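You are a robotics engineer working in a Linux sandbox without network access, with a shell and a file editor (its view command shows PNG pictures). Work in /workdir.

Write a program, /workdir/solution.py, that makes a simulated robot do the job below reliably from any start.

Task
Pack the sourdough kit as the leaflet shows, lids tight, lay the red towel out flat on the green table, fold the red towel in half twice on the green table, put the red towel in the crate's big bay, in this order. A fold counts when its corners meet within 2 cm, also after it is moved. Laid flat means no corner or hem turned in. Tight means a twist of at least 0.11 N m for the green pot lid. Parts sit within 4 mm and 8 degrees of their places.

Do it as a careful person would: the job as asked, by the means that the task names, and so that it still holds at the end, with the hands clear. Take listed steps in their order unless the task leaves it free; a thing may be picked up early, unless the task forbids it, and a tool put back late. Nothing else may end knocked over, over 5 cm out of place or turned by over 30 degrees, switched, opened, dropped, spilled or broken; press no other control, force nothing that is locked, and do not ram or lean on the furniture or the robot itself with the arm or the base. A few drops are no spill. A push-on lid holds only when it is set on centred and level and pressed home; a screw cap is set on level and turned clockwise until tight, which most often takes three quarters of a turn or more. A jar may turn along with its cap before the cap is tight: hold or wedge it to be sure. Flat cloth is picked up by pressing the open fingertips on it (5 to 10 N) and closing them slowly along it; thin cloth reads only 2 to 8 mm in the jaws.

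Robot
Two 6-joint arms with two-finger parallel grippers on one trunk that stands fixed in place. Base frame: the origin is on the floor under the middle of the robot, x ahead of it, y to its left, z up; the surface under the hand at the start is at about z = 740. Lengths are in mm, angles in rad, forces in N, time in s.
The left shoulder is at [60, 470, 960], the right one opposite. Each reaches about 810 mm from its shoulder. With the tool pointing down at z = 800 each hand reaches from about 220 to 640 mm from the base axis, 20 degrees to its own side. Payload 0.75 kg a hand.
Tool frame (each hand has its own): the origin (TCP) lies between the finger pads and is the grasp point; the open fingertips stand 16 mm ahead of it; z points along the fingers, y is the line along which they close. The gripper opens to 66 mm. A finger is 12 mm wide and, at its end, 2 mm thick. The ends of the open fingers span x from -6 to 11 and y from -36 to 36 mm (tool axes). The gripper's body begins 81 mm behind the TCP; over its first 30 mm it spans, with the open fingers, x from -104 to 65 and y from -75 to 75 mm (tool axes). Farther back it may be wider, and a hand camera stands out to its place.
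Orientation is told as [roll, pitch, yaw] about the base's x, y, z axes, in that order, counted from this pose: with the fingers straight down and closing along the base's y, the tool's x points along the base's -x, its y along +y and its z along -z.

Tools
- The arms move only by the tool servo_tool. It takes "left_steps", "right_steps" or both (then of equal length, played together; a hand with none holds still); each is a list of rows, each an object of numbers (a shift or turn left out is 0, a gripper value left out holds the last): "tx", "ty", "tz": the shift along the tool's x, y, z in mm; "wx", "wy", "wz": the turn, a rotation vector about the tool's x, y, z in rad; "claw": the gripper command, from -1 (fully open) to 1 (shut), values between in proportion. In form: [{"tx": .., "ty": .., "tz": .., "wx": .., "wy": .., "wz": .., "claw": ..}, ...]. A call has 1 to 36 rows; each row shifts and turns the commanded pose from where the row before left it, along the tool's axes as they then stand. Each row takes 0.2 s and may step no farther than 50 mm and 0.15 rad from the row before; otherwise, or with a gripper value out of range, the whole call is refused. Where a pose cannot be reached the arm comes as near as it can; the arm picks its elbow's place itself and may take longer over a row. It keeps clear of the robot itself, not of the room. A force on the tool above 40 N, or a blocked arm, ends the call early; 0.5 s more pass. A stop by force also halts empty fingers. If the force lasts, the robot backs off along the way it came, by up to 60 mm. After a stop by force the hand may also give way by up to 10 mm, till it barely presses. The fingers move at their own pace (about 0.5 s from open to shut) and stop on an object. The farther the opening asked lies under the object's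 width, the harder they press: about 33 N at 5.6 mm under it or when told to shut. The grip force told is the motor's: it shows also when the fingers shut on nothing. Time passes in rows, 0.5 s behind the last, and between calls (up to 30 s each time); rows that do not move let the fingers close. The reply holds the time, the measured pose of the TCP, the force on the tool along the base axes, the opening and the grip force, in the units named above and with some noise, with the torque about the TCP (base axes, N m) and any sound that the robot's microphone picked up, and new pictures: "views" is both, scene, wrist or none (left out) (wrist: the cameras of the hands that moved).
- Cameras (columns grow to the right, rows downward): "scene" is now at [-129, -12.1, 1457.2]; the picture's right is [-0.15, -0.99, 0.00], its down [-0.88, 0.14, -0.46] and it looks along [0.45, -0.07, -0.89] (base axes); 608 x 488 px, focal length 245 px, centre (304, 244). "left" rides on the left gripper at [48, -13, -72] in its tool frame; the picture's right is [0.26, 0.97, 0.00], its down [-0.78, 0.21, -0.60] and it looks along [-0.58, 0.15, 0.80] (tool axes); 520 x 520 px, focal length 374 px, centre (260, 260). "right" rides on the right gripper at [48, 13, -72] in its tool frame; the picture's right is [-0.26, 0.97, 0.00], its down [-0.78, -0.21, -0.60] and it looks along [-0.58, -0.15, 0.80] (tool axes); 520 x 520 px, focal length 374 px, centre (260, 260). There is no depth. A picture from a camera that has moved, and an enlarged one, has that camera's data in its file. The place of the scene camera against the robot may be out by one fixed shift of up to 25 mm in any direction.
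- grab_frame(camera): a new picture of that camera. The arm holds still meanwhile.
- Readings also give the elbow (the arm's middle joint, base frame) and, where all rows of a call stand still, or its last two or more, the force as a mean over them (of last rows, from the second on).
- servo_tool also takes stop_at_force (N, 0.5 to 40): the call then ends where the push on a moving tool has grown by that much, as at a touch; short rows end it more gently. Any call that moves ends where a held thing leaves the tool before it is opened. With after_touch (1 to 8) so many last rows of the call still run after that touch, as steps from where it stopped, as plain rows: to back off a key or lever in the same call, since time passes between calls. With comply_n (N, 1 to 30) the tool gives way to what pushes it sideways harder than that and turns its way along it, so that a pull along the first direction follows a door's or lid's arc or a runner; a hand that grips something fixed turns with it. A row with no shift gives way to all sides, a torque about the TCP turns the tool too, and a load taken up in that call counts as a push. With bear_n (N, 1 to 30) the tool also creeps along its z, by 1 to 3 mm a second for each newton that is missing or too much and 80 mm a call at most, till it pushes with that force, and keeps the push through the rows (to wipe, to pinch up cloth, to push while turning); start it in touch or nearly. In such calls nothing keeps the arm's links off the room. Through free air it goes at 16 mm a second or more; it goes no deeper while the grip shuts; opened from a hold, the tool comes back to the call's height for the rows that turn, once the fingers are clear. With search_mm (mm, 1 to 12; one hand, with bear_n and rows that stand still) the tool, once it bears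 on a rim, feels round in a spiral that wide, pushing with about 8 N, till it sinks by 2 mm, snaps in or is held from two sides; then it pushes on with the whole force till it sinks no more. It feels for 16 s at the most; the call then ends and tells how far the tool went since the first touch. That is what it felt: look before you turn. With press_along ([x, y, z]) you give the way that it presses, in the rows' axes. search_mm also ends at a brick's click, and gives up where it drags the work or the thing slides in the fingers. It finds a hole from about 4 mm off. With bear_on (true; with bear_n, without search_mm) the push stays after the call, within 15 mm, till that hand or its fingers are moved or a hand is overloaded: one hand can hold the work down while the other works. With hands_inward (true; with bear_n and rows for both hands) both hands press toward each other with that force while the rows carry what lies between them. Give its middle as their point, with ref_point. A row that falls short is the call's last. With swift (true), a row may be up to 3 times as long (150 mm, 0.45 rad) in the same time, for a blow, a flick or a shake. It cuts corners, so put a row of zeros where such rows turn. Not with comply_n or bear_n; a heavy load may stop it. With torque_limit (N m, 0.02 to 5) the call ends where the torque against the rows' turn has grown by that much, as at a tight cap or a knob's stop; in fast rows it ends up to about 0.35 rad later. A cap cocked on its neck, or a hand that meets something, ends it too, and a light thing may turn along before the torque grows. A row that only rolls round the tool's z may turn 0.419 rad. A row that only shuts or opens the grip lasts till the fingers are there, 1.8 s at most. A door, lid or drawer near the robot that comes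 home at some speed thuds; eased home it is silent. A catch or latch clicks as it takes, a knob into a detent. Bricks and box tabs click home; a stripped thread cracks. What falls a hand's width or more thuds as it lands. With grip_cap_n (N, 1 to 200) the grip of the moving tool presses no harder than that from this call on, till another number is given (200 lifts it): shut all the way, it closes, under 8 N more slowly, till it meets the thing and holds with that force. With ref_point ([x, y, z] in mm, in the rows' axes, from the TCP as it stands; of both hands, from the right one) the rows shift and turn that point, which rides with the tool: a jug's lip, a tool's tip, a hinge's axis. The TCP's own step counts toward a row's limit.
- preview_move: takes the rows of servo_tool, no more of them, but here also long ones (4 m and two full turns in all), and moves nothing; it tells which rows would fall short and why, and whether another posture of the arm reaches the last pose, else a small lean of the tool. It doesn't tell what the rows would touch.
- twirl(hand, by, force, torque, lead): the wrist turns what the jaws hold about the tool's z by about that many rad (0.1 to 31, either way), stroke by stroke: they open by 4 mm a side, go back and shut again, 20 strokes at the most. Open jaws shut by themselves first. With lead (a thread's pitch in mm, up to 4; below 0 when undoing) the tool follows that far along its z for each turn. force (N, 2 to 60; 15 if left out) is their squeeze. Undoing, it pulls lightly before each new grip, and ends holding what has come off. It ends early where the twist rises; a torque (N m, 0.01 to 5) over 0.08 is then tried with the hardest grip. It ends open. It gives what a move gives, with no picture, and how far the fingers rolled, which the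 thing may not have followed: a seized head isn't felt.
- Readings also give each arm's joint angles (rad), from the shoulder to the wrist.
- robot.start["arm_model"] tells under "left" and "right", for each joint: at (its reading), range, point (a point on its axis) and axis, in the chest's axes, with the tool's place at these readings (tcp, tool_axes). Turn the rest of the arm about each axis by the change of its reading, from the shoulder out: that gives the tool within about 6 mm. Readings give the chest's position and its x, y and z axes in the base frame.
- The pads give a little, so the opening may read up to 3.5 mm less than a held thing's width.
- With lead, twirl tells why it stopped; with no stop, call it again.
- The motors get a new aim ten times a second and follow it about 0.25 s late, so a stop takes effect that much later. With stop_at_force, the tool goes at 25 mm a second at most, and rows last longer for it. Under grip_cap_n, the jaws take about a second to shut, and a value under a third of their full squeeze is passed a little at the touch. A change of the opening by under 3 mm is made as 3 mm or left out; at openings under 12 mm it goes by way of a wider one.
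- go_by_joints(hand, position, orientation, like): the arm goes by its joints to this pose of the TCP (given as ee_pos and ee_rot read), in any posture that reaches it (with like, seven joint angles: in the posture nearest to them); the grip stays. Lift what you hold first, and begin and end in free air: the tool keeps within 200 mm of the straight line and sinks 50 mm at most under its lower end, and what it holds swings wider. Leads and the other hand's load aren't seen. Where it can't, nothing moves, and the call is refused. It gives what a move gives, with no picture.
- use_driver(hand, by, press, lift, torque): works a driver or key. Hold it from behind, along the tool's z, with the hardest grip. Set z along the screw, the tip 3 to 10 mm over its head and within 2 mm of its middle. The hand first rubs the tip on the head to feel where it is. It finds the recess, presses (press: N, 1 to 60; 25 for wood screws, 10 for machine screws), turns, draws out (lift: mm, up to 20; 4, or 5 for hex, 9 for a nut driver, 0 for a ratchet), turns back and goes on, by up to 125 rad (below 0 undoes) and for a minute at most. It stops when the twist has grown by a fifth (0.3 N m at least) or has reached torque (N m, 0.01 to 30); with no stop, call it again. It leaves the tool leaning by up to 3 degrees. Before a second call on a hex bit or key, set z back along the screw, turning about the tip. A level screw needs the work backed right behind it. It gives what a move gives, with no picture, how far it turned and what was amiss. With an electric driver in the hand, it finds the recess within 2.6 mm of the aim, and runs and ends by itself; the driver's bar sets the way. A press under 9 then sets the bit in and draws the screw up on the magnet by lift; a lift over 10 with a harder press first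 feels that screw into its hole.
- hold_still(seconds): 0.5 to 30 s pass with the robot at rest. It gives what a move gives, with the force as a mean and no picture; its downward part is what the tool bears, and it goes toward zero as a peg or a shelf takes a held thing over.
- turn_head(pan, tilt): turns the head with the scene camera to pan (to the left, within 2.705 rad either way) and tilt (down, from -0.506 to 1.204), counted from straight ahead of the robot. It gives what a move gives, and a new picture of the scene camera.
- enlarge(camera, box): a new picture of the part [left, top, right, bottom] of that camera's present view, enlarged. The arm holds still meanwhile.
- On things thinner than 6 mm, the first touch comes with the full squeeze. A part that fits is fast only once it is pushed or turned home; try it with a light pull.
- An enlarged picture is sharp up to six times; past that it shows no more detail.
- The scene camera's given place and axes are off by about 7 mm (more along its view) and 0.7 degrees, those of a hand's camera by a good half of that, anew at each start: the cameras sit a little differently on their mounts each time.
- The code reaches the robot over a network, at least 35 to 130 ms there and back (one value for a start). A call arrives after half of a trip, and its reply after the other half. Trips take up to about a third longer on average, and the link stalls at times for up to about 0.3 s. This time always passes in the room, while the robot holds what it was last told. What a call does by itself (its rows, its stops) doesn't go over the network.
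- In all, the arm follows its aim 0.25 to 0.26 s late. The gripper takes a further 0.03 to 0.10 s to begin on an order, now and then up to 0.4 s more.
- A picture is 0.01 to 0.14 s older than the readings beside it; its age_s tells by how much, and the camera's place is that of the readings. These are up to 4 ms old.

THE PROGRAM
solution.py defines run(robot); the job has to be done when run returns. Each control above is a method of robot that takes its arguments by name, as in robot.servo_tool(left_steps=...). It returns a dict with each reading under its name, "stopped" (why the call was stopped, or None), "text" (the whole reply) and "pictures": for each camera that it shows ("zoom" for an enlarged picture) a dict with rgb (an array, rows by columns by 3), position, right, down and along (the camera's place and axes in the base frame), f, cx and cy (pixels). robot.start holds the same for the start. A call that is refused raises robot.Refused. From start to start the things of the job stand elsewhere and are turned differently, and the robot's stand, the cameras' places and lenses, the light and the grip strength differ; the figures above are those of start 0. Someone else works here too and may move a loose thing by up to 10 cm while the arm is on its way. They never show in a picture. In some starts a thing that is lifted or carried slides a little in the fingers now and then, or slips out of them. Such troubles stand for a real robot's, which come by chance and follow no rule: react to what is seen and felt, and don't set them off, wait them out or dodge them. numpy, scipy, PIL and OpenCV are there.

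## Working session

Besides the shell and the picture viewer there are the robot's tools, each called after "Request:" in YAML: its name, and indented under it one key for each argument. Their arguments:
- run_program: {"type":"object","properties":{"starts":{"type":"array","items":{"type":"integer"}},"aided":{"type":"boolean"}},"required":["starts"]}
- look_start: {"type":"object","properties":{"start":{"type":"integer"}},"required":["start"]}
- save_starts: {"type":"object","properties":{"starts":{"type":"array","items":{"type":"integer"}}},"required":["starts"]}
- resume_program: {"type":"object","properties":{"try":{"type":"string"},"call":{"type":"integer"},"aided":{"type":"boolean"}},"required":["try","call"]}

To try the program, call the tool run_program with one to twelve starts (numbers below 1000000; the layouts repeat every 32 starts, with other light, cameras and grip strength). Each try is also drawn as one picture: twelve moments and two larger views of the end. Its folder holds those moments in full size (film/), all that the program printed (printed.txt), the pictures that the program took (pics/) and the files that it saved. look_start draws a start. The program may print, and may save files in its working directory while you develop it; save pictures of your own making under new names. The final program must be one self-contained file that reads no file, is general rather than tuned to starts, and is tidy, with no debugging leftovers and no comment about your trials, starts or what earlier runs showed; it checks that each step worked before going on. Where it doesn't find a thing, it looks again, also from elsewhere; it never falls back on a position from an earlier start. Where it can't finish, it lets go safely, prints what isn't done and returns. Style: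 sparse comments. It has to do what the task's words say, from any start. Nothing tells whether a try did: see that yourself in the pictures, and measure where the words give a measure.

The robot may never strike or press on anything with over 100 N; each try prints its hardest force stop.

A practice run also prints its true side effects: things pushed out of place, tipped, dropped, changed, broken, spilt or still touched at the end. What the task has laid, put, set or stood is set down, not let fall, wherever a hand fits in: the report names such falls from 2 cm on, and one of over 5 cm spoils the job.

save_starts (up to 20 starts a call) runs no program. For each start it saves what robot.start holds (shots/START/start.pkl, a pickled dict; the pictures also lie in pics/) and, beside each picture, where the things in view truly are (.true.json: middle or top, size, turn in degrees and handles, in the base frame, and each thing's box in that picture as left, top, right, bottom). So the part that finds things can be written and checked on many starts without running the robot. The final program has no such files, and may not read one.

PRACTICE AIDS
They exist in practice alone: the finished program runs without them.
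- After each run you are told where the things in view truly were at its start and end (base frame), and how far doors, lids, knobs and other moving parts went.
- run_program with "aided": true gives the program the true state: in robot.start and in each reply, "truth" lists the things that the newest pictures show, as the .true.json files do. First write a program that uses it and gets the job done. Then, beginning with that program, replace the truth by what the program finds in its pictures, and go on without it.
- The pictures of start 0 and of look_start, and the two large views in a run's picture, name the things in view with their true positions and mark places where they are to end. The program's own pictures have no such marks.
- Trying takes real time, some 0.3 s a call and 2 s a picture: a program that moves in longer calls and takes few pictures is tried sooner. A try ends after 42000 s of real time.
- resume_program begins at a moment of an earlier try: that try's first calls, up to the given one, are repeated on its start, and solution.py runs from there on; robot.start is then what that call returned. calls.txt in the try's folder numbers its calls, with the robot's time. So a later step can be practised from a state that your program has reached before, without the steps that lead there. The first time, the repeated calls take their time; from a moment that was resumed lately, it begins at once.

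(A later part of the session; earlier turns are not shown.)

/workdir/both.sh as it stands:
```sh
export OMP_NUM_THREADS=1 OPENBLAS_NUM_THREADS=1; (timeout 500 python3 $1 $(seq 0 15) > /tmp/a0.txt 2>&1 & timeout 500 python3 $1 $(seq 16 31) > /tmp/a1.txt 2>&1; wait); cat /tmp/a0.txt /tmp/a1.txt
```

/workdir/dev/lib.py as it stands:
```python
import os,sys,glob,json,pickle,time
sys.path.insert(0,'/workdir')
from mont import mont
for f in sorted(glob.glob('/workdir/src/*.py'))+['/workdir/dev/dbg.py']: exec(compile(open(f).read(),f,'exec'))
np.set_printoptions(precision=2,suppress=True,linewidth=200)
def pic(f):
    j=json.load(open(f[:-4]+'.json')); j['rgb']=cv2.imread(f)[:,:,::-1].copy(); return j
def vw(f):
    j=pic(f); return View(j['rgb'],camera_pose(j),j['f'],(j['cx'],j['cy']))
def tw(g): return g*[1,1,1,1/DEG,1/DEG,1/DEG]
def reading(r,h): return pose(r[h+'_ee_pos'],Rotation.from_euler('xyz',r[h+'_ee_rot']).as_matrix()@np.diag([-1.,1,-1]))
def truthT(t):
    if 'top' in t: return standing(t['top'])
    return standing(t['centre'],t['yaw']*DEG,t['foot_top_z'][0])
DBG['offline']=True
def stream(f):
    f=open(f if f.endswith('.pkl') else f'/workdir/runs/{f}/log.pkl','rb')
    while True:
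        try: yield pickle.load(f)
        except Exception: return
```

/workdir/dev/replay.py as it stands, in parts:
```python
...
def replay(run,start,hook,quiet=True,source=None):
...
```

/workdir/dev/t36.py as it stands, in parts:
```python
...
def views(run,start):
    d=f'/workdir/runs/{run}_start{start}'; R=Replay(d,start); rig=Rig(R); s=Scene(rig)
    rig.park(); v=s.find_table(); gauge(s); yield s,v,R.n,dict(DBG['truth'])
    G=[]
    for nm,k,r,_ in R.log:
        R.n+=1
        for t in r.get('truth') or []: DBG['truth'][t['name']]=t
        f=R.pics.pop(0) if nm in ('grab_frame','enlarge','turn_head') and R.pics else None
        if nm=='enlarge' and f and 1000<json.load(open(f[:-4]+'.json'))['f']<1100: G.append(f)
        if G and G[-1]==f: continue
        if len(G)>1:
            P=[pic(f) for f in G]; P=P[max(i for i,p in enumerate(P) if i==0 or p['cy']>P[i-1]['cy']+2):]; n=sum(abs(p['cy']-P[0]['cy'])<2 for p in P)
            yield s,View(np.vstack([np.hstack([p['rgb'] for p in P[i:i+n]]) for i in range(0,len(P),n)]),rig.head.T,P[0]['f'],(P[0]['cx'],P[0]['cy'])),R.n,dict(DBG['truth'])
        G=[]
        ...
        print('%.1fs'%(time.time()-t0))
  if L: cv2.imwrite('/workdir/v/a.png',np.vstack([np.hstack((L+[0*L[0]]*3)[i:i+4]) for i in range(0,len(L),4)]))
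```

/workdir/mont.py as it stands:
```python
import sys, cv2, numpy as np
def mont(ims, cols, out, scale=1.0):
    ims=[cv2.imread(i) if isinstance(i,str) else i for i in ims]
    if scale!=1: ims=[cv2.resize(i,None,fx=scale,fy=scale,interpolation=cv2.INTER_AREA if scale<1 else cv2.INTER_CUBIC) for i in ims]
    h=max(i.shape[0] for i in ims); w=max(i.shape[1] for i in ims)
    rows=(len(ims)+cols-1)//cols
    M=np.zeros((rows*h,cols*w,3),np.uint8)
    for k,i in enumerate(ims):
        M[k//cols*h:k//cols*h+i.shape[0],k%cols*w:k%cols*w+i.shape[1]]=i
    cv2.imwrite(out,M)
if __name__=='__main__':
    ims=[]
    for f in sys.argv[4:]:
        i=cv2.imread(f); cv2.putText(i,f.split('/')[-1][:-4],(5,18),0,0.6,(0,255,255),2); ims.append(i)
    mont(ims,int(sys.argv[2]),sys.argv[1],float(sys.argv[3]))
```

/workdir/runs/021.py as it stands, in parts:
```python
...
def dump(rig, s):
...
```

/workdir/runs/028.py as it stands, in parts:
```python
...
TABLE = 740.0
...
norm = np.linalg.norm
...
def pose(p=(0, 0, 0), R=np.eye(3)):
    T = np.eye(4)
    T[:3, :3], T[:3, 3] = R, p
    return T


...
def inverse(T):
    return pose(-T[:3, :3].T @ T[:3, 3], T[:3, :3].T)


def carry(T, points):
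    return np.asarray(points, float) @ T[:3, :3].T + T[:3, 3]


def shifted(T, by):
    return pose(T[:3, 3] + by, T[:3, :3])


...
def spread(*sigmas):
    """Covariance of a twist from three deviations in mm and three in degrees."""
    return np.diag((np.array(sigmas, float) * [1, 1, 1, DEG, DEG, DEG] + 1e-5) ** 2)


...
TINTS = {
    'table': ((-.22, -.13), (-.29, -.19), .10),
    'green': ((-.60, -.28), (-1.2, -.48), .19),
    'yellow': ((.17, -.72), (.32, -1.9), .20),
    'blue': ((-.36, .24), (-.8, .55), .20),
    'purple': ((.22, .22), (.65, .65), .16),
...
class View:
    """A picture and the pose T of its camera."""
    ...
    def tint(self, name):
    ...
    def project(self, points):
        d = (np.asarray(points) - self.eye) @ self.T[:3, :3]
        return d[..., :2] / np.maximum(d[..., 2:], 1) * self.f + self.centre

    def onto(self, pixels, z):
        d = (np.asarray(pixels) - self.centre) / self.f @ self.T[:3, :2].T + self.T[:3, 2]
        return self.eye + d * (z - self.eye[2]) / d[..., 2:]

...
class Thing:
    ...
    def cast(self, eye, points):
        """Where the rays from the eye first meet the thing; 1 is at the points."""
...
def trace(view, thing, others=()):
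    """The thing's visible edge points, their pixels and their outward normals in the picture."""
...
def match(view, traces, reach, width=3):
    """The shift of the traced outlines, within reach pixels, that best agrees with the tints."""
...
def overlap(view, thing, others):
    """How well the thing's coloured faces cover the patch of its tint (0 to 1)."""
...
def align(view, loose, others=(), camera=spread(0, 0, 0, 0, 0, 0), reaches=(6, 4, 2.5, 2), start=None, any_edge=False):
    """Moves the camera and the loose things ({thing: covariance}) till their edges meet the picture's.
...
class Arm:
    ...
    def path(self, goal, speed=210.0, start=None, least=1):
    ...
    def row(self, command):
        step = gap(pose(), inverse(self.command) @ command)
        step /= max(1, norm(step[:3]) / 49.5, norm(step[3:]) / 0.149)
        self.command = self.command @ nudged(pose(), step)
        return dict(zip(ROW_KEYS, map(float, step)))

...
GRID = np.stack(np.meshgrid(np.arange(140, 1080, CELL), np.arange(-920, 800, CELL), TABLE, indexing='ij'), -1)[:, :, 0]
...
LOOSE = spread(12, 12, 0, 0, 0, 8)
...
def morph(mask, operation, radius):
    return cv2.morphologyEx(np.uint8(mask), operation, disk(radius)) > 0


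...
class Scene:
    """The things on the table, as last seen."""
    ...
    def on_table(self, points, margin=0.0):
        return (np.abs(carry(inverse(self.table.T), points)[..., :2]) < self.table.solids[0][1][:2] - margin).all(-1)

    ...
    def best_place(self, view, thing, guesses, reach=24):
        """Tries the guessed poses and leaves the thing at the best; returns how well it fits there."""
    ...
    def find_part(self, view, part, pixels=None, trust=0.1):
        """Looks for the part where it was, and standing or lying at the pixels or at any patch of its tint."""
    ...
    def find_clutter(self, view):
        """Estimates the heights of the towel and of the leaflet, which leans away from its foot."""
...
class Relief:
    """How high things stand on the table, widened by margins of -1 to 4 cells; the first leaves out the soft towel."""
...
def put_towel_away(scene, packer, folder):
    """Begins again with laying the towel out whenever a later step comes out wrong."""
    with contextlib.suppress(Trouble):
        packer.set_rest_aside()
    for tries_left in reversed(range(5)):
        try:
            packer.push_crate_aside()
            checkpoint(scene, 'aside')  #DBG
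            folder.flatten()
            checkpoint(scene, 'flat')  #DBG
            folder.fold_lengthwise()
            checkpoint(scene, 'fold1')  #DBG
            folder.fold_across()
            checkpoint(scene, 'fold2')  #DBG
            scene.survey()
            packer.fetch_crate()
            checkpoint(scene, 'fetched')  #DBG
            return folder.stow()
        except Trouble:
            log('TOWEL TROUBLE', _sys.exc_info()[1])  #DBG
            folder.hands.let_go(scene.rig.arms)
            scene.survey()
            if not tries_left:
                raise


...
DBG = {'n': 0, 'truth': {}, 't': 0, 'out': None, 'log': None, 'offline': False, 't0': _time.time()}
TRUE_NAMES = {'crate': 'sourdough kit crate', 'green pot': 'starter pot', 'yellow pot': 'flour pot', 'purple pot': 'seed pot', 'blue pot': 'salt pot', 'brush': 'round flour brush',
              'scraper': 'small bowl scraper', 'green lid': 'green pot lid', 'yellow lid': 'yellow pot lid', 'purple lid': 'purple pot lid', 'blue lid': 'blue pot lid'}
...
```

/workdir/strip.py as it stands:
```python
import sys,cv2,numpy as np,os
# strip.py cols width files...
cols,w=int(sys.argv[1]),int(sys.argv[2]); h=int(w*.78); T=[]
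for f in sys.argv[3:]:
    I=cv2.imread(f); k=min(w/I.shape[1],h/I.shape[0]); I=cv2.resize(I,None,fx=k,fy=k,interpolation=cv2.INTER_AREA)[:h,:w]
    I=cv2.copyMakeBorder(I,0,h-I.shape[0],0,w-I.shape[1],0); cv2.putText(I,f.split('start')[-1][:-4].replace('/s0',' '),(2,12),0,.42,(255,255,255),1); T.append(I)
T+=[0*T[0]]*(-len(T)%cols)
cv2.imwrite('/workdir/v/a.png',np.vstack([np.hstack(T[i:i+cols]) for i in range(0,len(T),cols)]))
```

```bash
cd /workdir/dev && export OMP_NUM_THREADS=1 OPENBLAS_NUM_THREADS=1 && mkdir -p ../sv && cat > t40.py <<'EOF'
# cache first surveys: sv/START.pkl
__name__='x'; exec(open('/workdir/dev/t36.py').read()); log=lambda *a:None
_init=View.__init__
def init(s,rgb,*a): _init(s,rgb,*a); s.raw=rgb
View.__init__=init
for n in map(int,sys.argv[1:]):
    if os.path.exists(f'/workdir/sv/{n}.pkl'): continue
    for d in sorted(glob.glob(f'/workdir/runs/*_start{n}'))[::-1]:
        try: s,v,k,T=next(views(os.path.basename(d)[:3],n))
        except BaseException as e: continue
        if not T: continue
        pickle.dump((np.uint8(v.raw),v.T,v.f,v.centre+.5,s.table.T,s.crate.T,T,DBG['gauge']),open(f'/workdir/sv/{n}.pkl','wb')); DBG['truth']={}; print(n,d[14:17],end='; '); break
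EOF
bash ../both.sh t40.py | grep -v diverged; cat > t41.py <<'EOF'
exec(open('/workdir/dev/lib.py').read())
def load(n):
    rgb,T,f,c,tb,cr,truth,g=pickle.load(open(f'/workdir/sv/{n}.pkl','rb')); v=View(rgb,T,f,c); s=Scene(None); s.table.T,s.crate.T=tb,cr; s.find_clutter(v)
    return s,v,{p:shifted(truthT(truth[TRUE_NAMES[p.name]]),g) for p in s.parts if TRUE_NAMES[p.name] in truth}
def have(): return sorted(int(os.path.basename(f)[:-4]) for f in glob.glob('/workdir/sv/*.pkl'))
if __name__=='__main__':
  out=[]; log=lambda *a:out.append(a[2])
  for n in map(int,sys.argv[1:]):
    if n not in have(): continue
    s,v,T=load(n); row=[]
    for p in s.parts[::-1]:
        s.find_part(v,p); e=999 if p.T is None else norm(p.foot-T[p][:3,3]) if p in T else -1
        row.append('%.2f'%out[-1][0]+('/%.2f'%out[-1][1] if len(out[-1])>1 else '')+('!%d'%e if e>5 else ''))
    print(n,*row)
EOF
bash ../both.sh t41.py
```

```text
(no output)
```

```bash
cd /workdir/dev && export OMP_NUM_THREADS=1 OPENBLAS_NUM_THREADS=1 && sed -i 's/v=s.find_table();/v=s.find_table(0.0,0.85);/' t36.py && bash ../both.sh t40.py | grep -v diverged; echo; bash ../both.sh t41.py
```

```text
8 021; 10 028; 11 028; 13 028; 14 028; 15 021; 19 028; 20 028; 22 021; 24 028; 25 028; 31 028; 

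0 1.05 1.10 1.08 0.89 0.60/0.27 0.61/0.43 0.55/0.29 0.70/0.36 1.11/0.98 0.59/0.32
1 1.11 1.06 1.12 0.75 0.63/0.32 0.49/0.18 0.66/0.33 0.70/0.42 1.06/0.78 0.41/0.22!999
2 1.07 1.09 1.13 0.90 0.42/0.29 0.59/0.51 0.61/0.21 0.85/0.44 1.13/0.92 0.45/0.25
3 1.09 1.10 1.05 1.11 0.49/0.21 0.61/0.44 0.48/0.14 0.63/0.26 1.12/0.95 0.63/0.37
4 1.04 1.12 1.11 1.10 0.70/0.42 0.54/0.30 0.64/0.32 0.62/0.10 1.14/1.07 0.68/0.25
5 1.08 1.14 1.11 1.05 0.56/0.05 0.74/0.35 0.67/0.46 0.75/0.34 1.14/1.08 0.58/0.35
8 1.06 0.84 1.13 1.09 0.49/0.20 0.55/0.34 0.51/0.18 0.52/0.26 1.16/1.10 0.57/0.33
10 1.10 1.12 1.11 1.12 0.55/0.41 0.42/0.29 0.77/0.50 0.50/0.28 1.13/1.02 0.56/0.32!8
11 1.06 1.11 1.12 1.10 0.71/0.52 0.72/0.56 0.79/0.52 0.62/0.38 1.12/1.02 0.61/0.28
13 1.09 1.00 1.13 0.66!301 0.46/0.21 0.28/0.11!999 0.27/-0.06!999 0.28/-0.36!999 0.99/0.81 0.42/0.21!999
14 1.09 1.11 1.11 1.12 0.52/0.19 0.55/0.43 0.54/0.38 0.50/0.23 1.14/0.97 0.59/0.26
15 1.07 1.10 1.12 1.11 0.76/0.29 0.57/0.40 0.61/0.09 0.51/-0.04 1.14/1.01 0.55/0.29
19 1.09 1.11 1.13 1.11 0.73/0.45 0.54/0.36 0.52/0.32 0.50/0.22 1.10/1.03 0.59/0.22!344
20 1.08 1.08 0.56 1.03 0.13/-0.02!999 0.29/0.01!999 0.37/0.10 0.67/0.17 1.05/0.92 0.46/0.25
22 1.10 1.10 0.93 0.89 0.75/0.57 0.62/0.43 0.59/0.36 0.66/0.41 1.10/0.80 0.51/0.28
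24 1.00 1.07 1.11 1.11 0.75/0.55 0.48/0.40 0.57/0.22 0.63/0.43 1.13/0.76 0.63/0.24
25 1.11 1.10 1.11 1.12 0.68/0.40 0.44/0.31 0.58/0.35 0.53/0.30 1.10/1.05 0.59/0.25
31 1.09 1.13 1.08 1.09 0.71/0.47 0.61/0.35 0.66/0.31 0.54/0.29 1.14/1.07 0.55/0.31
```

```bash
cd /workdir/dev && export OMP_NUM_THREADS=1 OPENBLAS_NUM_THREADS=1 && cat > t42.py <<'EOF'
__name__='x'; exec(open('/workdir/dev/t41.py').read())
R=[]
for n in map(int,sys.argv[1:]):
    s,v,T=load(n); row=[]
    for p in s.parts: p.T=T[p]
    for p in s.pots+[s.lids[0],s.lids[1],s.scraper]:
        f=align(v,{p:LOOSE},s.known,reaches=(3,2,2))[0][p]; m=match(v,[(p.tint,trace(v,p,s.known))],0)[0]; o=overlap(v,p,s.known)
        u=tuple(map(float,v.project(p.middle))); a=cv2.getRectSubPix(np.uint8(np.clip(v.rgb[...,::-1]*1.3,0,255)),(112,112),u); b=cv2.getRectSubPix(np.uint8(v.tint(p.tint)*255),(112,112),u); b=cv2.cvtColor(b,8)
        for q in trace(v,p,s.known)[1]: cv2.circle(b,tuple(map(int,q-u+56)),1,(0,0,255),-1)
        cv2.putText(a,'%.2f %.2f %.2f'%(m,f,o),(0,10),0,.4,(255,255,255)); row+=[a,b]
    R.append(np.hstack(row))
cv2.imwrite('/workdir/v/a.png',np.vstack(R))
EOF
python3 t42.py 13 20 2 1 19 8 11
```

```text
(no output)
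```

View /workdir/v/a.png

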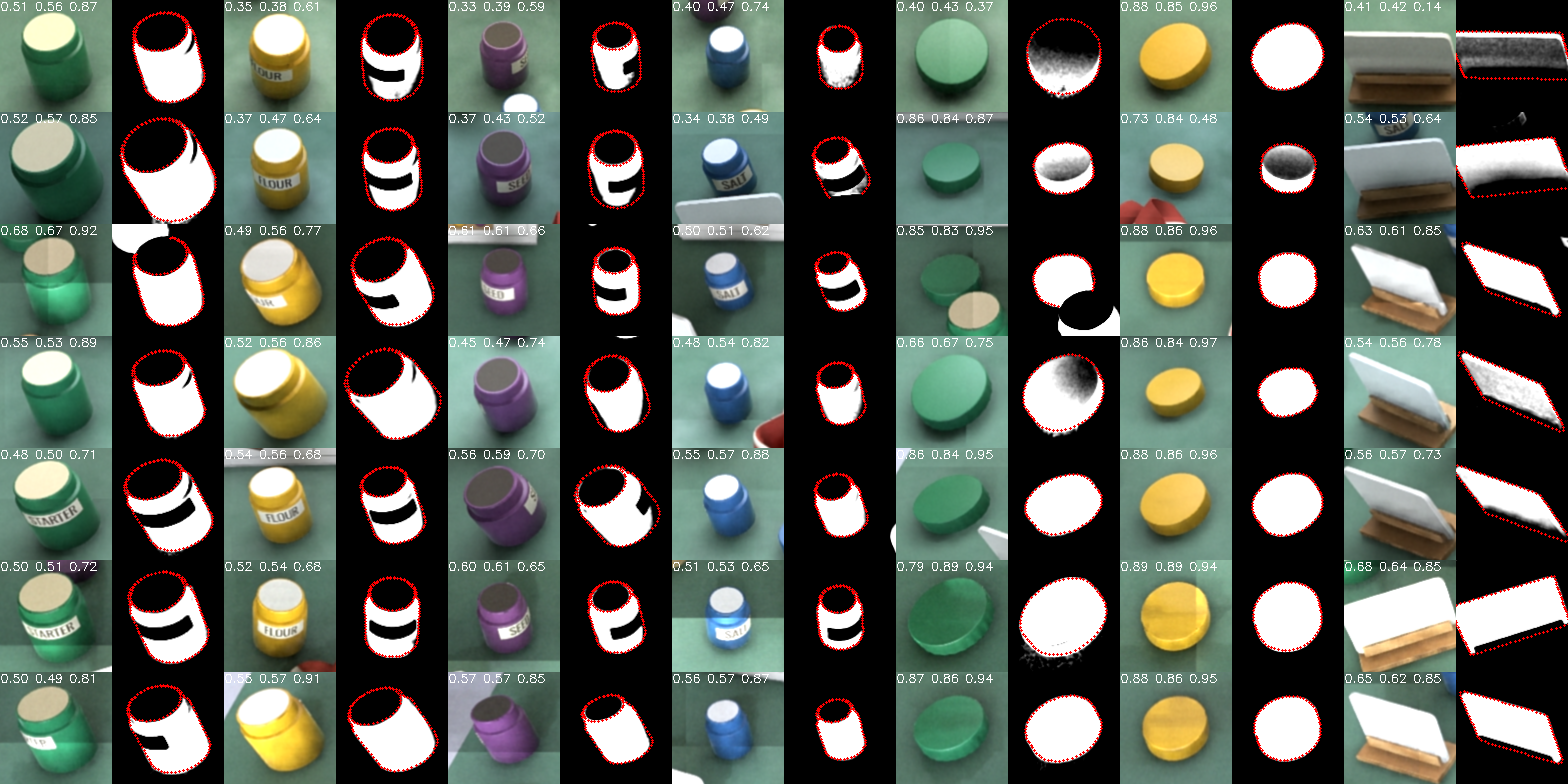

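```bash
cd /workdir/dev && export OMP_NUM_THREADS=1 OPENBLAS_NUM_THREADS=1 && cat > t43.py <<'EOF'
__name__='x'; exec(open('/workdir/dev/t41.py').read())
S=collections.defaultdict(list)
for n in have():
    s,v,T=load(n)
    for p in s.parts: p.T=T.get(p)
    s.rest.T=shifted(s.scraper.T,-6*Z)
    align(v,{p:spread(2,2,0,0,0,1) for p in s.parts if p.T is not None},s.known,reaches=(3,2,2),any_edge=True)
    for p in s.known:
        r=300 if p is s.crate else 70; st=4 if p is s.crate else 1
        u=np.int32(v.project(p.middle)); g=np.stack(np.meshgrid(np.arange(-r,r,st),np.arange(-r,r,st)),-1)+u; P=v.onto(g.reshape(-1,2),TABLE)
        d=p.cast(v.eye,P); m=d<2
        for o in s.known:
            if o is not p: m&=o.cast(v.eye,P)>d
        h=carry(inverse(p.T),v.eye+np.minimum(d,2)[:,None]*(P-v.eye))
        for c,rr in p.rims: m&=norm(h-c,axis=1)>rr+1
        m=morph(m.reshape(g.shape[:2]),cv2.MORPH_ERODE,2)&(g>0).all(2)&(g<v.size).all(2); q=g[m]
        S[p.name].append(np.c_[v.chroma[q[:,1],q[:,0]],v.rgb[q[:,1],q[:,0]],np.full(len(q),n)])
    free=ndimage.distance_transform_edt(Relief(s).heights<TABLE+1)>12; q=np.int32(v.project(GRID[free&s.on_table(GRID,10)&(GRID[...,0]<760)])); q=q[((q>0)&(q<v.size)).all(1)]
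    S['table'].append(np.c_[v.chroma[q[:,1],q[:,0]],v.rgb[q[:,1],q[:,0]],np.full(len(q),n)])
S={k:np.vstack(a) for k,a in S.items()}; pickle.dump(S,open('/workdir/sv/chroma.pk','wb'))
EOF
python3 t43.py; cat > t44.py <<'EOF'
exec(open('/workdir/dev/lib.py').read())
S=pickle.load(open('/workdir/sv/chroma.pk','rb')); k=420; W,H=int(2.5*k),int(2.6*k); I=np.zeros((H,W,3),np.float32)
px=lambda c:np.int32((np.asarray(c)[...,:2]*(1,-1)+(1.5,.9))*k)
col=dict(green=(0,1,0),yellow=(0,1,1),purple=(1,0,1),blue=(1,.4,0),brush=(.2,.4,1),crate=(0,0,1),table=(.6,.8,.6),scraper=(1,1,1))
for name,a in S.items():
    u=px(a); u=u[((u>=0)&(u<(W,H))).all(1)]; h=np.zeros((H,W),np.float32); np.add.at(h,(u[:,1],u[:,0]),1); h=cv2.GaussianBlur(h,(0,0),1.5)*30000/len(a)
    I+=np.clip(np.log1p(h*12)/3.5,0,1)[...,None]*np.float32(col['crate' if 'rest' in name else name.split()[0]])
I=np.uint8(np.clip(I,0,1)*255); v=View(np.zeros((H,W,3)),pose(),1,(0,0)); g=np.stack(np.meshgrid(np.arange(W),np.arange(H)),-1); v.chroma=np.float32((g/k-(1.5,.9))*(1,-1))
for t in TINTS: cv2.drawContours(I,cv2.findContours(np.uint8(v.tint(t)>.5),0,1)[0],-1,(255,255,0),1)
for x in np.arange(-1.5,1.1,.25): cv2.putText(I,'%.2f'%x,(px([x,0])[0],12),0,.35,(255,255,255)); cv2.putText(I,'%.2f'%x,(0,px([0,x])[1]),0,.35,(255,255,255)); I[::6,np.clip(px([x,0])[0],0,W-1)]=120; I[np.clip(px([0,x])[1],0,H-1),::6]=120
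cv2.imwrite('/workdir/v/a.png',I)
EOF
python3 t44.py
```

```text
(no output)
```

View /workdir/v/a.png

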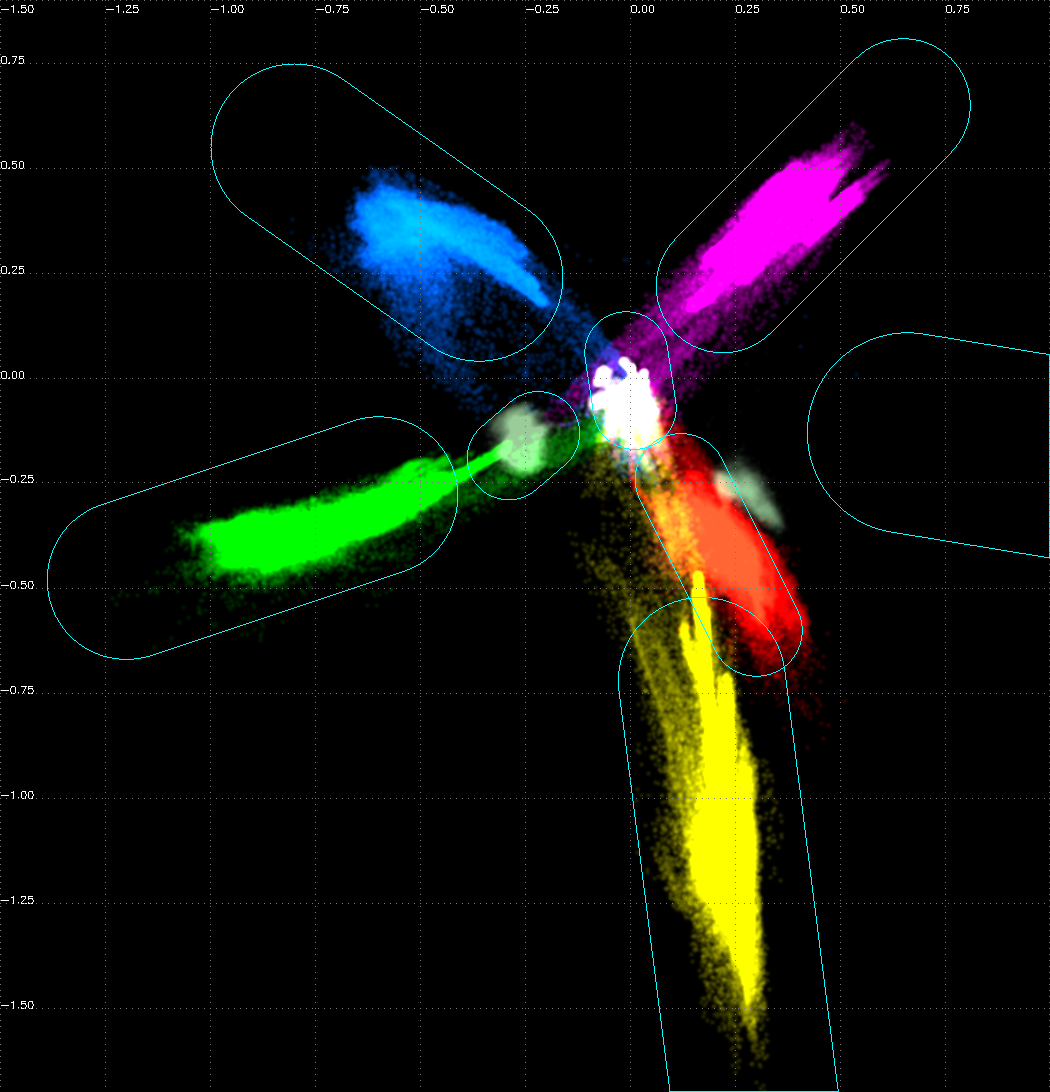

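```bash
cd /workdir && cat > seg.sh <<'EOF'
# seg.sh run_start from to [width]
grep -vE "lower|  find" runs/$1/out.txt | awk -v a=$2 -v b=$3 '$1+0>=a && $1+0<=b' | sed "s/  */ /g; s/\.0\([],]\)/\1/g; s/'//g; s/ {}//" | cut -c1-${4:-200}
EOF
(cd dev && cat > t45.py <<'EOF'
# cache every find_part / best_place(crate) question of a run: sv/q_RUN_START.pk
import sys,pickle,cv2,numpy as np
from replay import *
run=sys.argv[1]
for start in map(int,sys.argv[2:]):
    Q=[]
    def hook(G):
        V=G['View']; init=V.__init__; S=G['Scene']; fp=S.find_part
        def i2(s,rgb,*a): init(s,rgb,*a); s.raw=rgb
        V.__init__=i2
        def f2(s,view,part,pixels=None,trust=.1):
            if not hasattr(view,'q'):
                view.q=[]; Q.append(dict(n=G['DBG']['n'],png=cv2.imencode('.png',np.uint8(view.raw))[1],T=view.T,f=view.f,c=view.centre+.5,clear=cv2.imencode('.png',np.uint8(view.clear))[1],truth=dict(G['DBG']['truth']),gauge=G['DBG'].get('gauge'),towel=np.float16(s.towel),q=view.q))
            view.q.append(dict(part=part.name,pixels=pixels,trust=trust,things={t.name:(t.T,t.was_held) for t in [s.table,s.crate,s.rest]+s.parts},packed=[t.name for t in s.packed]))
            fp(s,view,part,pixels,trust)
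        S.find_part=f2
        def stop(*a,**k): raise End
        G['checkpoint']=stop
        if start in (13,20):
            rec=G['record']; G['record']=lambda *a:(rec(*a),G['DBG']['n']>275 and stop())
    replay(run,start,hook); pickle.dump(Q,open(f'/workdir/sv/q_{run}_{start}.pk','wb')); print(start,len(Q),flush=True)
EOF
export OMP_NUM_THREADS=1 OPENBLAS_NUM_THREADS=1; nohup python3 t45.py 028 20 0 11 > /tmp/q0.txt 2>&1 & nohup python3 t45.py 028 13 5 31 > /tmp/q1.txt 2>&1 &) ; bash seg.sh 028_start31 30 125 170
```

```text
30 40s taking scraper [-1.6 1.1 -1. ]
32 42s took scraper 2.9
35 50s blade 0.78 [ 1.8 -0. 0.1 0. 0.1 0. ]
35 50s TRUE scraper [373, 4, 851] tilt 0 yaw 90.0 est-true [-0.1 -0.7 0.4] tilt 0.5 yaw 90.0
39 60s handover [ 0.4 -0.9 -0. ] 0 0
41 62s took scraper 2.9
44 65s blade 0.78 [-1.2 -0. -0.1 -0. 0.1 -0. ]
44 65s TRUE scraper [374, 4, 851] tilt 1 yaw 90.0 est-true [-0.1 -0.6 0.4] tilt 0.9 yaw 90.5
48 82s sight right [-0.5 -0.1 -0.4 0.1 0. 0.1] chi 0.7 held 0.00 {crate: 0.9}
48 82s TRUE scraper [481, -430, 820] tilt 0 yaw -13.0 est-true [-5.3 0.1 3.1] tilt 0.2 yaw -12.7
49 82s blade 0.22 [ 2.9 -0. 5.2 -0. -0.5 0. ]
49 82s TRUE scraper [481, -430, 820] tilt 0 yaw -13.0 est-true [-5.3 0.1 3.1] tilt 0.2 yaw -12.7
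57 90s corner 0 0.1
65 98s DONE scraper
65 98s SEAT scraper [ 9.1 -1.6 9. ] tilt 18 yaw -13.0 z [743, 825] crate [455, -521] 167.0 F [-1, 1, -3.8]
72 106s TRUE scraper [485, -432, 784] tilt 18 yaw -13.0 est-true [-8.4 0.3 -9. ] tilt 0.0 yaw 167.1
72 106s TRUE crate [455, -521, 758] tilt 0 yaw 167.0 est-true [ 0.9 -1.3 0. ] tilt 0.0 yaw 167.1
72 106s hop brush [541.3 36. 740. ] left lean 20 to [364. 8. 740.] cost 53
75 116s sight left [ 0.9 -0.3 -0.5 0.1 0. -0. ] chi 4.7 held 0.00 {brush: 0.8, green pot: 0.6, purple pot: 0.7, blue pot: 0.6, table: 0.8}
75 116s TRUE brush [525, 41, 768] tilt 0 yaw 57.0 est-true [ 1. 0.2 -1.2] tilt 0.0 yaw -0.0
80 122s taking brush [-0.3 0. -0.8]
82 124s took brush 36.3
85 130s hold brush 0.75 [ 2. -0.1 2.1 -0.1 0.6 0. ]
85 130s sight left [-0.5 0.3 -0.2 0. 0.1 -0. ] chi 2.3 held 0.75 {crate: 0.8, purple pot: 0.3, table: 0.7}
89 133s put brush [ 0.1 -2. 1.1]
91 136s TRUE brush [348, 10, 768] tilt 0 yaw 40.0 est-true [ 0.7 0.5 -0.2] tilt 0.8 yaw -14.9
91 136s hop brush [364. 8. 740.] right lean 0 to None cost 4
95 147s sight right [ 0.5 0.1 -1.4 -0.4 -0.2 0. ] chi 7.0 held 0.00 {scraper rest: 0.8, brush: 0.8, green pot: 0.6, yellow pot: 0.7, purple pot: 0.5, green lid: 0.9, yell
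95 147s TRUE brush [348, 10, 768] tilt 0 yaw 40.0 est-true [ 0.1 -0.1 -1.2] tilt 0.0 yaw -15.0
101 154s taking brush [-1.7 -1.9 -3.4]
103 156s took brush 36.1
106 163s hold brush 0.75 [ 1.3 0. -0.6 0.2 -1.3 0. ]
106 163s sight right [ 0. 0. 0.2 -0. -0. -0. ] chi 0.2 held 0.75 {crate: 0.9, table: 0.8}
106 163s TRUE brush [559, -446, 815] tilt 1 yaw -18.0 est-true [-0.4 -1.4 -0.3] tilt 1.7 yaw -73.0
119 174s inserted brush 0 2.5
119 174s SEAT brush [0.6 0. 2.2] tilt 4 yaw -19.0 z [745, 804] crate [455, -521] 167.0 F [-0.9, 0.5, 7.5]
121 177s DONE brush
121 177s SEAT brush [-0.4 0. 1.2] tilt 0 yaw -19.0 z [745, 801] crate [455, -521] 167.0 F [-1, 0.8, -3.5]
```

```bash
cd /workdir && bash seg.sh 028_start5 56 156 170; ls runs/028_start5 | grep -E "^d0(0[6-9]|1[0-5])" | paste -sd' '; python3 strip.py 4 400 runs/028_start31/d0048* runs/028_start31/d0049* runs/028_start31/d0106_right* runs/028_start5/d00[6-9]*_{left,right,blade}.jpg runs/028_start5/d01[0-5]*_{blade,lost}.jpg 2>&1 | tail -1
```

```text
56 71s TROUBLE the scraper slipped out of the fingers
63 75s TRUE scraper [326, 17, 780] tilt 90 yaw -150.0 est-true [ 18.1 -7.3 -10. ] tilt 0.0 yaw -60.0
63 75s TRUE crate [529, -446, 758] tilt 0 yaw -91.0 est-true [ 1.3 -1.1 0. ] tilt 0.0 yaw -90.9
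66 86s sight right [ 1.7 1.1 -0.3 -0.1 0.1 -0. ] chi 4.9 held 0.00 {scraper rest: 0.8, scraper: 0.8, blue pot: 0.6, green lid: 0.8, yellow lid: 0.8, blue lid: 0.9, table:
69 89s sight right [-0.4 -0.2 0.3 -0.1 0.1 -0. ] chi 1.5 held 0.00 {scraper rest: 0.8, scraper: 0.7, blue pot: 0.4, green lid: 0.5, yellow lid: 0.8, purple lid: 0.5, blue
72 92s sight right [-0.1 0. 0.2 -0. 0.1 0. ] chi 1.3 held 0.00 {scraper rest: 0.8, scraper: 0.7, blue pot: 0.3, green lid: 0.7, yellow lid: 0.8, purple lid: 0.6, blue lid
72 92s TRUE scraper [326, 17, 780] tilt 90 yaw -150.0 est-true [ -2.1 6. -10. ] tilt 0.0 yaw -60.6
77 96s taking scraper [-1.9 -0.6 -2.4]
79 98s took scraper 3.0
82 103s blade 0.29 [-4.4 -0. 1.1 0. -0.5 0. ]
82 103s TRUE scraper [402, -10, 860] tilt 90 yaw -86.0 est-true [ 1.4 6.6 -11.5] tilt 0.3 yaw -90.1
86 112s handover [ 0.8 -0.2 1.1] 0 0
88 114s took scraper 2.6
91 117s blade 0.39 [ 3.8 0. -3.3 0. 0.3 0. ]
91 117s TRUE scraper [403, -10, 860] tilt 90 yaw -145.0 est-true [ 2.3 9.5 -11.3] tilt 0.6 yaw -90.0
94 123s blade 0.38 [-0. -0. -0. 0. -0. 0.]
94 123s TRUE scraper [400, -16, 860] tilt 87 yaw -84.0 est-true [ 2.6 10.4 -10.3] tilt 2.8 yaw -90.0
98 132s handover [-2. 0.4 -0.2] 0 0
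100 134s took scraper 3.0
103 137s blade 0.31 [ 1.1 0. -2.4 0. -0.1 -0. ]
103 137s TRUE scraper [400, -15, 860] tilt 87 yaw -83.0 est-true [ 0.6 10.8 -9.8] tilt 2.8 yaw -90.1
107 150s sight right [-0.1 0.2 -0.6 0.1 0. 0. ] chi 1.0 held 0.00 {crate: 0.8}
107 150s TRUE scraper [435, -433, 835] tilt 90 yaw -130.0 est-true [ 1.5 -10.1 -11.3] tilt 0.3 yaw 89.4
108 150s blade 0.20 [ 5.9 0. 2.4 0. 0.2 -0. ]
108 150s TRUE scraper [435, -433, 835] tilt 90 yaw -130.0 est-true [ 1.5 -10.1 -11.3] tilt 0.3 yaw 89.4
116 158s corner 0 0.2
124 165s DONE scraper
124 165s SEAT scraper [-1. 10.7 10. ] tilt 90 yaw 179.0 z [745, 825] crate [529, -446] -91.0 F [0.6, 1, -3.3]
131 170s TRUE scraper [436, -434, 785] tilt 90 yaw 179.0 est-true [ 1.1 -12. -10. ] tilt 0.0 yaw -90.9
131 170s TRUE crate [529, -446, 758] tilt 0 yaw -91.0 est-true [ 1.1 -1.5 0. ] tilt 0.0 yaw -90.9
131 170s hop brush [532.9 333.4 740. ] left lean 0 to [268. -8. 740.] cost 36
134 179s sight left [ 0.1 -0.3 0.2 0. -0. -0. ] chi 0.3 held 0.00 {brush: 0.8, table: 0.3}
134 179s TRUE brush [544, 327, 768] tilt 0 yaw -80.0 est-true [-0.3 1.7 -1.3] tilt 0.0 yaw -0.0
138 183s taking brush [-0.9 0.3 -2.1]
140 186s took brush 36.3
143 191s hold brush 0.75 [ 0.1 -0. -0. 0.1 0.1 -0. ]
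143 191s sight left [ 0.4 -0.3 0.1 -0. -0. -0. ] chi 0.6 held 0.75 {crate: 0.2, blue pot: 0.1}
148 195s put brush [ 0.4 -1.1 -0.2]
150 198s TRUE brush [280, -16, 768] tilt 0 yaw -94.0 est-true [ 1.2 1.9 -1.4] tilt 0.2 yaw -14.8
150 198s hop brush [268. -8. 740.] right lean 0 to None cost 1
154 209s TROUBLE the brush is no longer where it was
d0063_survey.jpg d0066_right.jpg d0069_right.jpg d0072_right.jpg d0082_blade.jpg d0091_blade.jpg d0094_blade.jpg d0103_blade.jpg d0107_right.jpg d0108_blade.jpg d0131_survey.jpg d0134_left.jpg d0143_hold.jpg d0143_left.jpg d0154_lost.jpg
AttributeError: 'NoneType' object has no attribute 'shape'
```

```bash
cd /workdir && python3 strip.py 4 400 runs/028_start31/d0048* runs/028_start31/d0049* runs/028_start31/d0106_right* runs/028_start5/d00{72_right,82_blade}.jpg runs/028_start5/d01{07_right,08_blade,54_lost}.jpg runs/028_start11/d0171_lost.jpg $(ls runs/028_start{0,13,20}/*blade.jpg | awk 'NR%3==0'); grep -h "  find" runs/028_start5/out.txt | awk '$1==154'; grep -h "  find" runs/028_start11/out.txt | awk '$1==171';  grep -h "blade" runs/028_start{0,11,13,20}/out.txt runs/014_start*/out.txt | awk '{printf "%s ", $4}'
```

```text
154 209s   find brush [-0.48, -0.58, -0.55]
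171 261s   find green pot [-0.6, -0.7, -0.74]
0.79 0.78 0.78 0.80 0.79 0.16 0.79 0.78 0.62 0.79 0.76 0.00 0.78 0.78 0.78 0.70 0.68 0.72 0.78 0.80 0.33 0.78 0.79 0.66 0.78 0.78 0.44 0.78 0.77 0.00 0.78 0.79 0.02 0.79 0.80 0.62 0.47 
```

View /workdir/v/a.png

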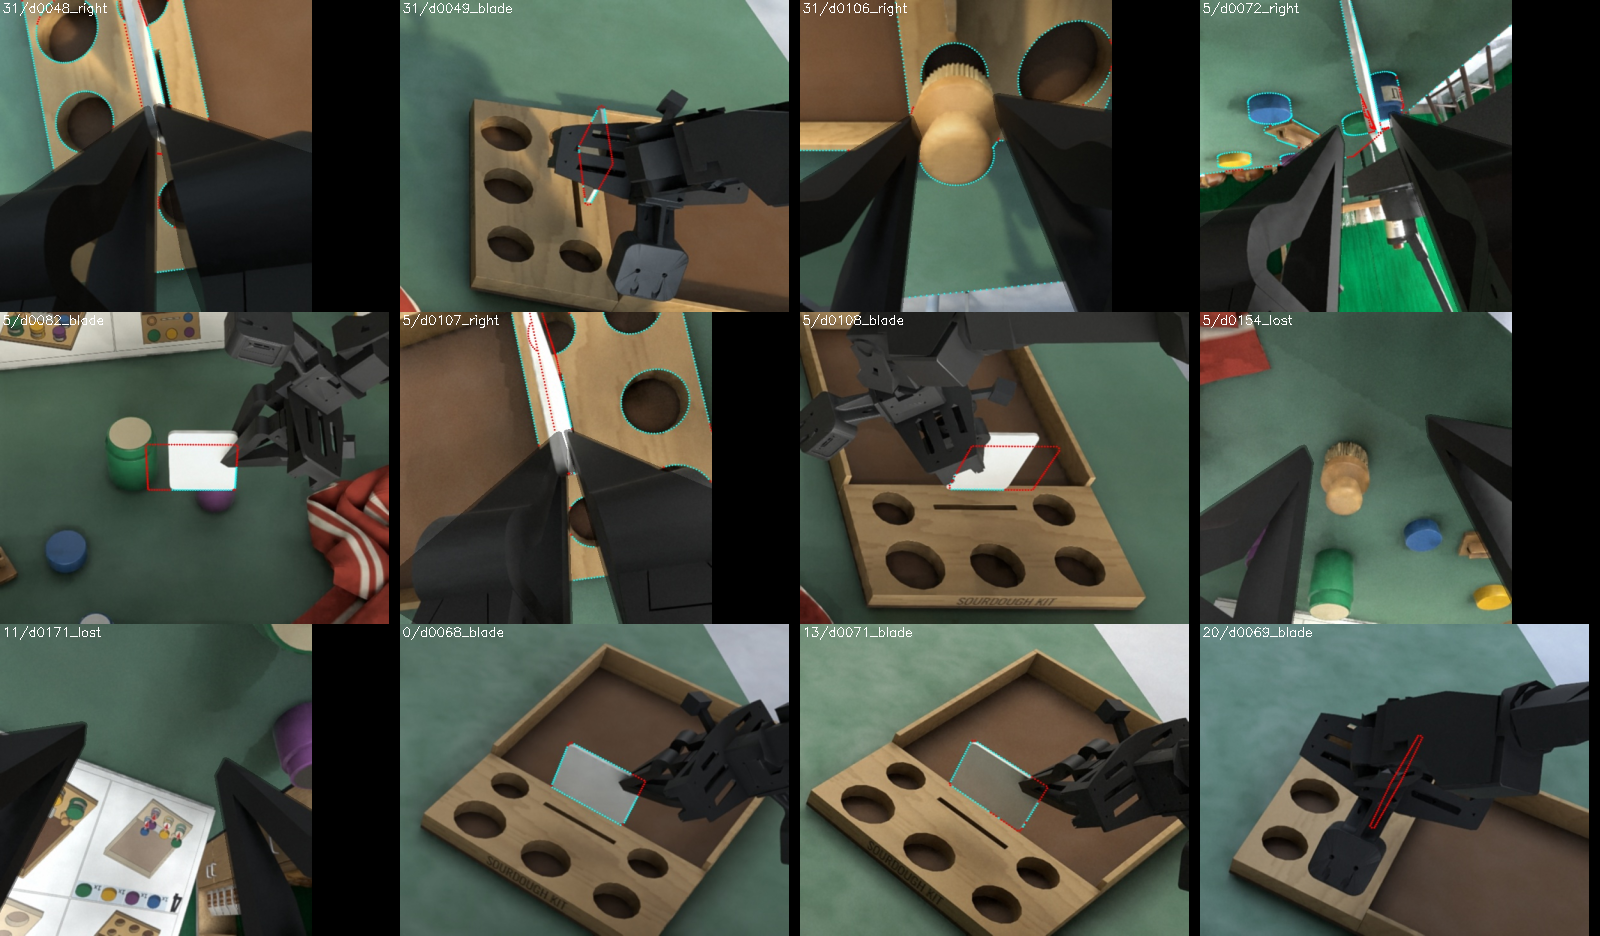

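```bash
cd /workdir && bash seg.sh 028_start0 318 402 150 | grep -v "TRUE crate"| tail -32; echo; bash seg.sh 028_start11 325 352 150 | tail -12
```

```text
335 464s took purple pot 40.7
338 469s hold purple pot 0.77 [ -8.5 -2.2 11. 3.5 -19.2 -0.3]
338 469s sight right [-0.1 0.1 -0.2 0. -0. 0. ] chi 0.2 held 0.77 {crate: 0.9, scraper: 0.8, brush: 0.7, yellow pot: 0.6}
338 469s TRUE purple pot [420, -402, 796] tilt 2 yaw -74.0 est-true [ 4. -0.6 2.9] tilt 19.8 yaw -87.6
348 478s inserted purple pot 0 18.3
348 478s SEAT purple pot [-4.2 -0.3 17. ] tilt 19 yaw -74.0 z [756, 818] crate [591, -456] -133.0 F [-2.2, -1.1, 12.3]
350 480s hold purple pot 0.74 [-0.2 -0.7 0.5 0.9 -0.1 0.1]
350 480s sight right [-0.1 -0. -0.2 0. 0. 0. ] chi 0.5 held 0.74 {crate: 0.9, scraper: 0.8, yellow pot: 0.7}
350 480s TRUE purple pot [416, -402, 806] tilt 19 yaw -75.0 est-true [ 4.8 -1.1 1.5] tilt 0.8 yaw -88.1
359 488s inserted purple pot 1 17.1
359 488s SEAT purple pot [-3.2 -0.2 17. ] tilt 20 yaw -74.0 z [755, 818] crate [591, -456] -133.0 F [-2.1, 0.3, 14.6]
361 490s hold purple pot 0.74 [ 0.5 -0.1 0.2 0.2 0.5 0. ]
361 490s sight right [-0.1 0. -0.3 0. 0. 0. ] chi 0.5 held 0.74 {crate: 0.9, scraper: 0.8, yellow pot: 0.7}
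361 490s TRUE purple pot [415, -403, 809] tilt 21 yaw -74.0 est-true [ 5.5 -0.5 0.6] tilt 0.4 yaw -87.9
369 497s inserted purple pot 2 16.5
369 497s SEAT purple pot [-2.2 -0.1 16. ] tilt 20 yaw -75.0 z [755, 818] crate [591, -456] -133.0 F [3.9, 1.7, 12.5]
371 499s hold purple pot 0.74 [ 0.2 -0.1 -0. 0.1 0.2 0. ]
371 499s sight right [-0.2 -0. -0. 0. 0. 0. ] chi 0.3 held 0.74 {crate: 0.9, scraper: 0.8, yellow pot: 0.7}
371 499s TRUE purple pot [417, -405, 809] tilt 21 yaw -75.0 est-true [ 5.8 -0.2 0.3] tilt 0.3 yaw -88.6
380 507s inserted purple pot 3 15.7
380 507s SEAT purple pot [-1.2 -0.1 16. ] tilt 24 yaw -73.0 z [753, 819] crate [591, -456] -133.0 F [4.3, -0.9, 16]
382 509s hold purple pot 0.62 [ 0.9 -0.1 0.3 0.1 0.9 0. ]
382 509s sight right [-0.1 0. -0. 0. 0. 0. ] chi 0.1 held 0.62 {crate: 0.8, scraper: 0.8, yellow pot: 0.6}
382 509s TRUE purple pot [415, -402, 809] tilt 26 yaw -74.0 est-true [ 6.1 -0.8 -0.6] tilt 1.0 yaw -88.1
391 516s inserted purple pot 4 17.8
391 516s SEAT purple pot [-6.1 -1.1 18. ] tilt 24 yaw -74.0 z [755, 821] crate [591, -456] -133.0 F [1.4, -0.3, 6.8]
393 518s hold purple pot 0.61 [ 0.2 0. -0. 0. 0.3 0. ]
393 518s sight right [-0.1 0. 0.1 0. 0. 0. ] chi 0.3 held 0.61 {crate: 0.9, scraper: 0.8, yellow pot: 0.7}
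393 518s TRUE purple pot [416, -403, 810] tilt 24 yaw -74.0 est-true [ 5.8 -1.1 0. ] tilt 0.1 yaw -88.3
402 526s inserted purple pot 5 15.9
402 526s SEAT purple pot [-2.2 -0.2 17. ] tilt 26 yaw -74.0 z [754, 820] crate [591, -456] -133.0 F [3.8, 0.5, 12.1]
402 526s TROUBLE the purple pot does not go into its seat

330 476s hold purple pot 0.87 [-0. -0. 0.1 -0.4 0.1 0. ]
330 476s sight right [ 0.1 -0.1 -0.2 0.1 0. -0. ] chi 0.9 held 0.87 {crate: 0.3, scraper rest: 0.8, yellow pot: 0.5, green lid: 0.7, yellow lid: 0.8, 
338 480s hold purple pot 0.88 [ 0. -0. 0. 0.1 0.1 -0. ]
338 480s sight right [ 0. -0.1 -0.1 0.1 0.1 -0. ] chi 0.9 held 0.88 {crate: 0.3, scraper rest: 0.8, yellow pot: 0.5, green lid: 0.6, yellow lid: 0.8, 
346 483s hold purple pot 0.86 [-0. 0. -0.1 0. -0.1 -0. ]
346 483s sight right [ 0. -0.1 -0.1 0.1 0. -0. ] chi 0.7 held 0.86 {crate: 0.3, scraper rest: 0.8, yellow pot: 0.5, green lid: 0.6, yellow lid: 0.8, p
352 483s TROUBLE the crate keeps moving
```

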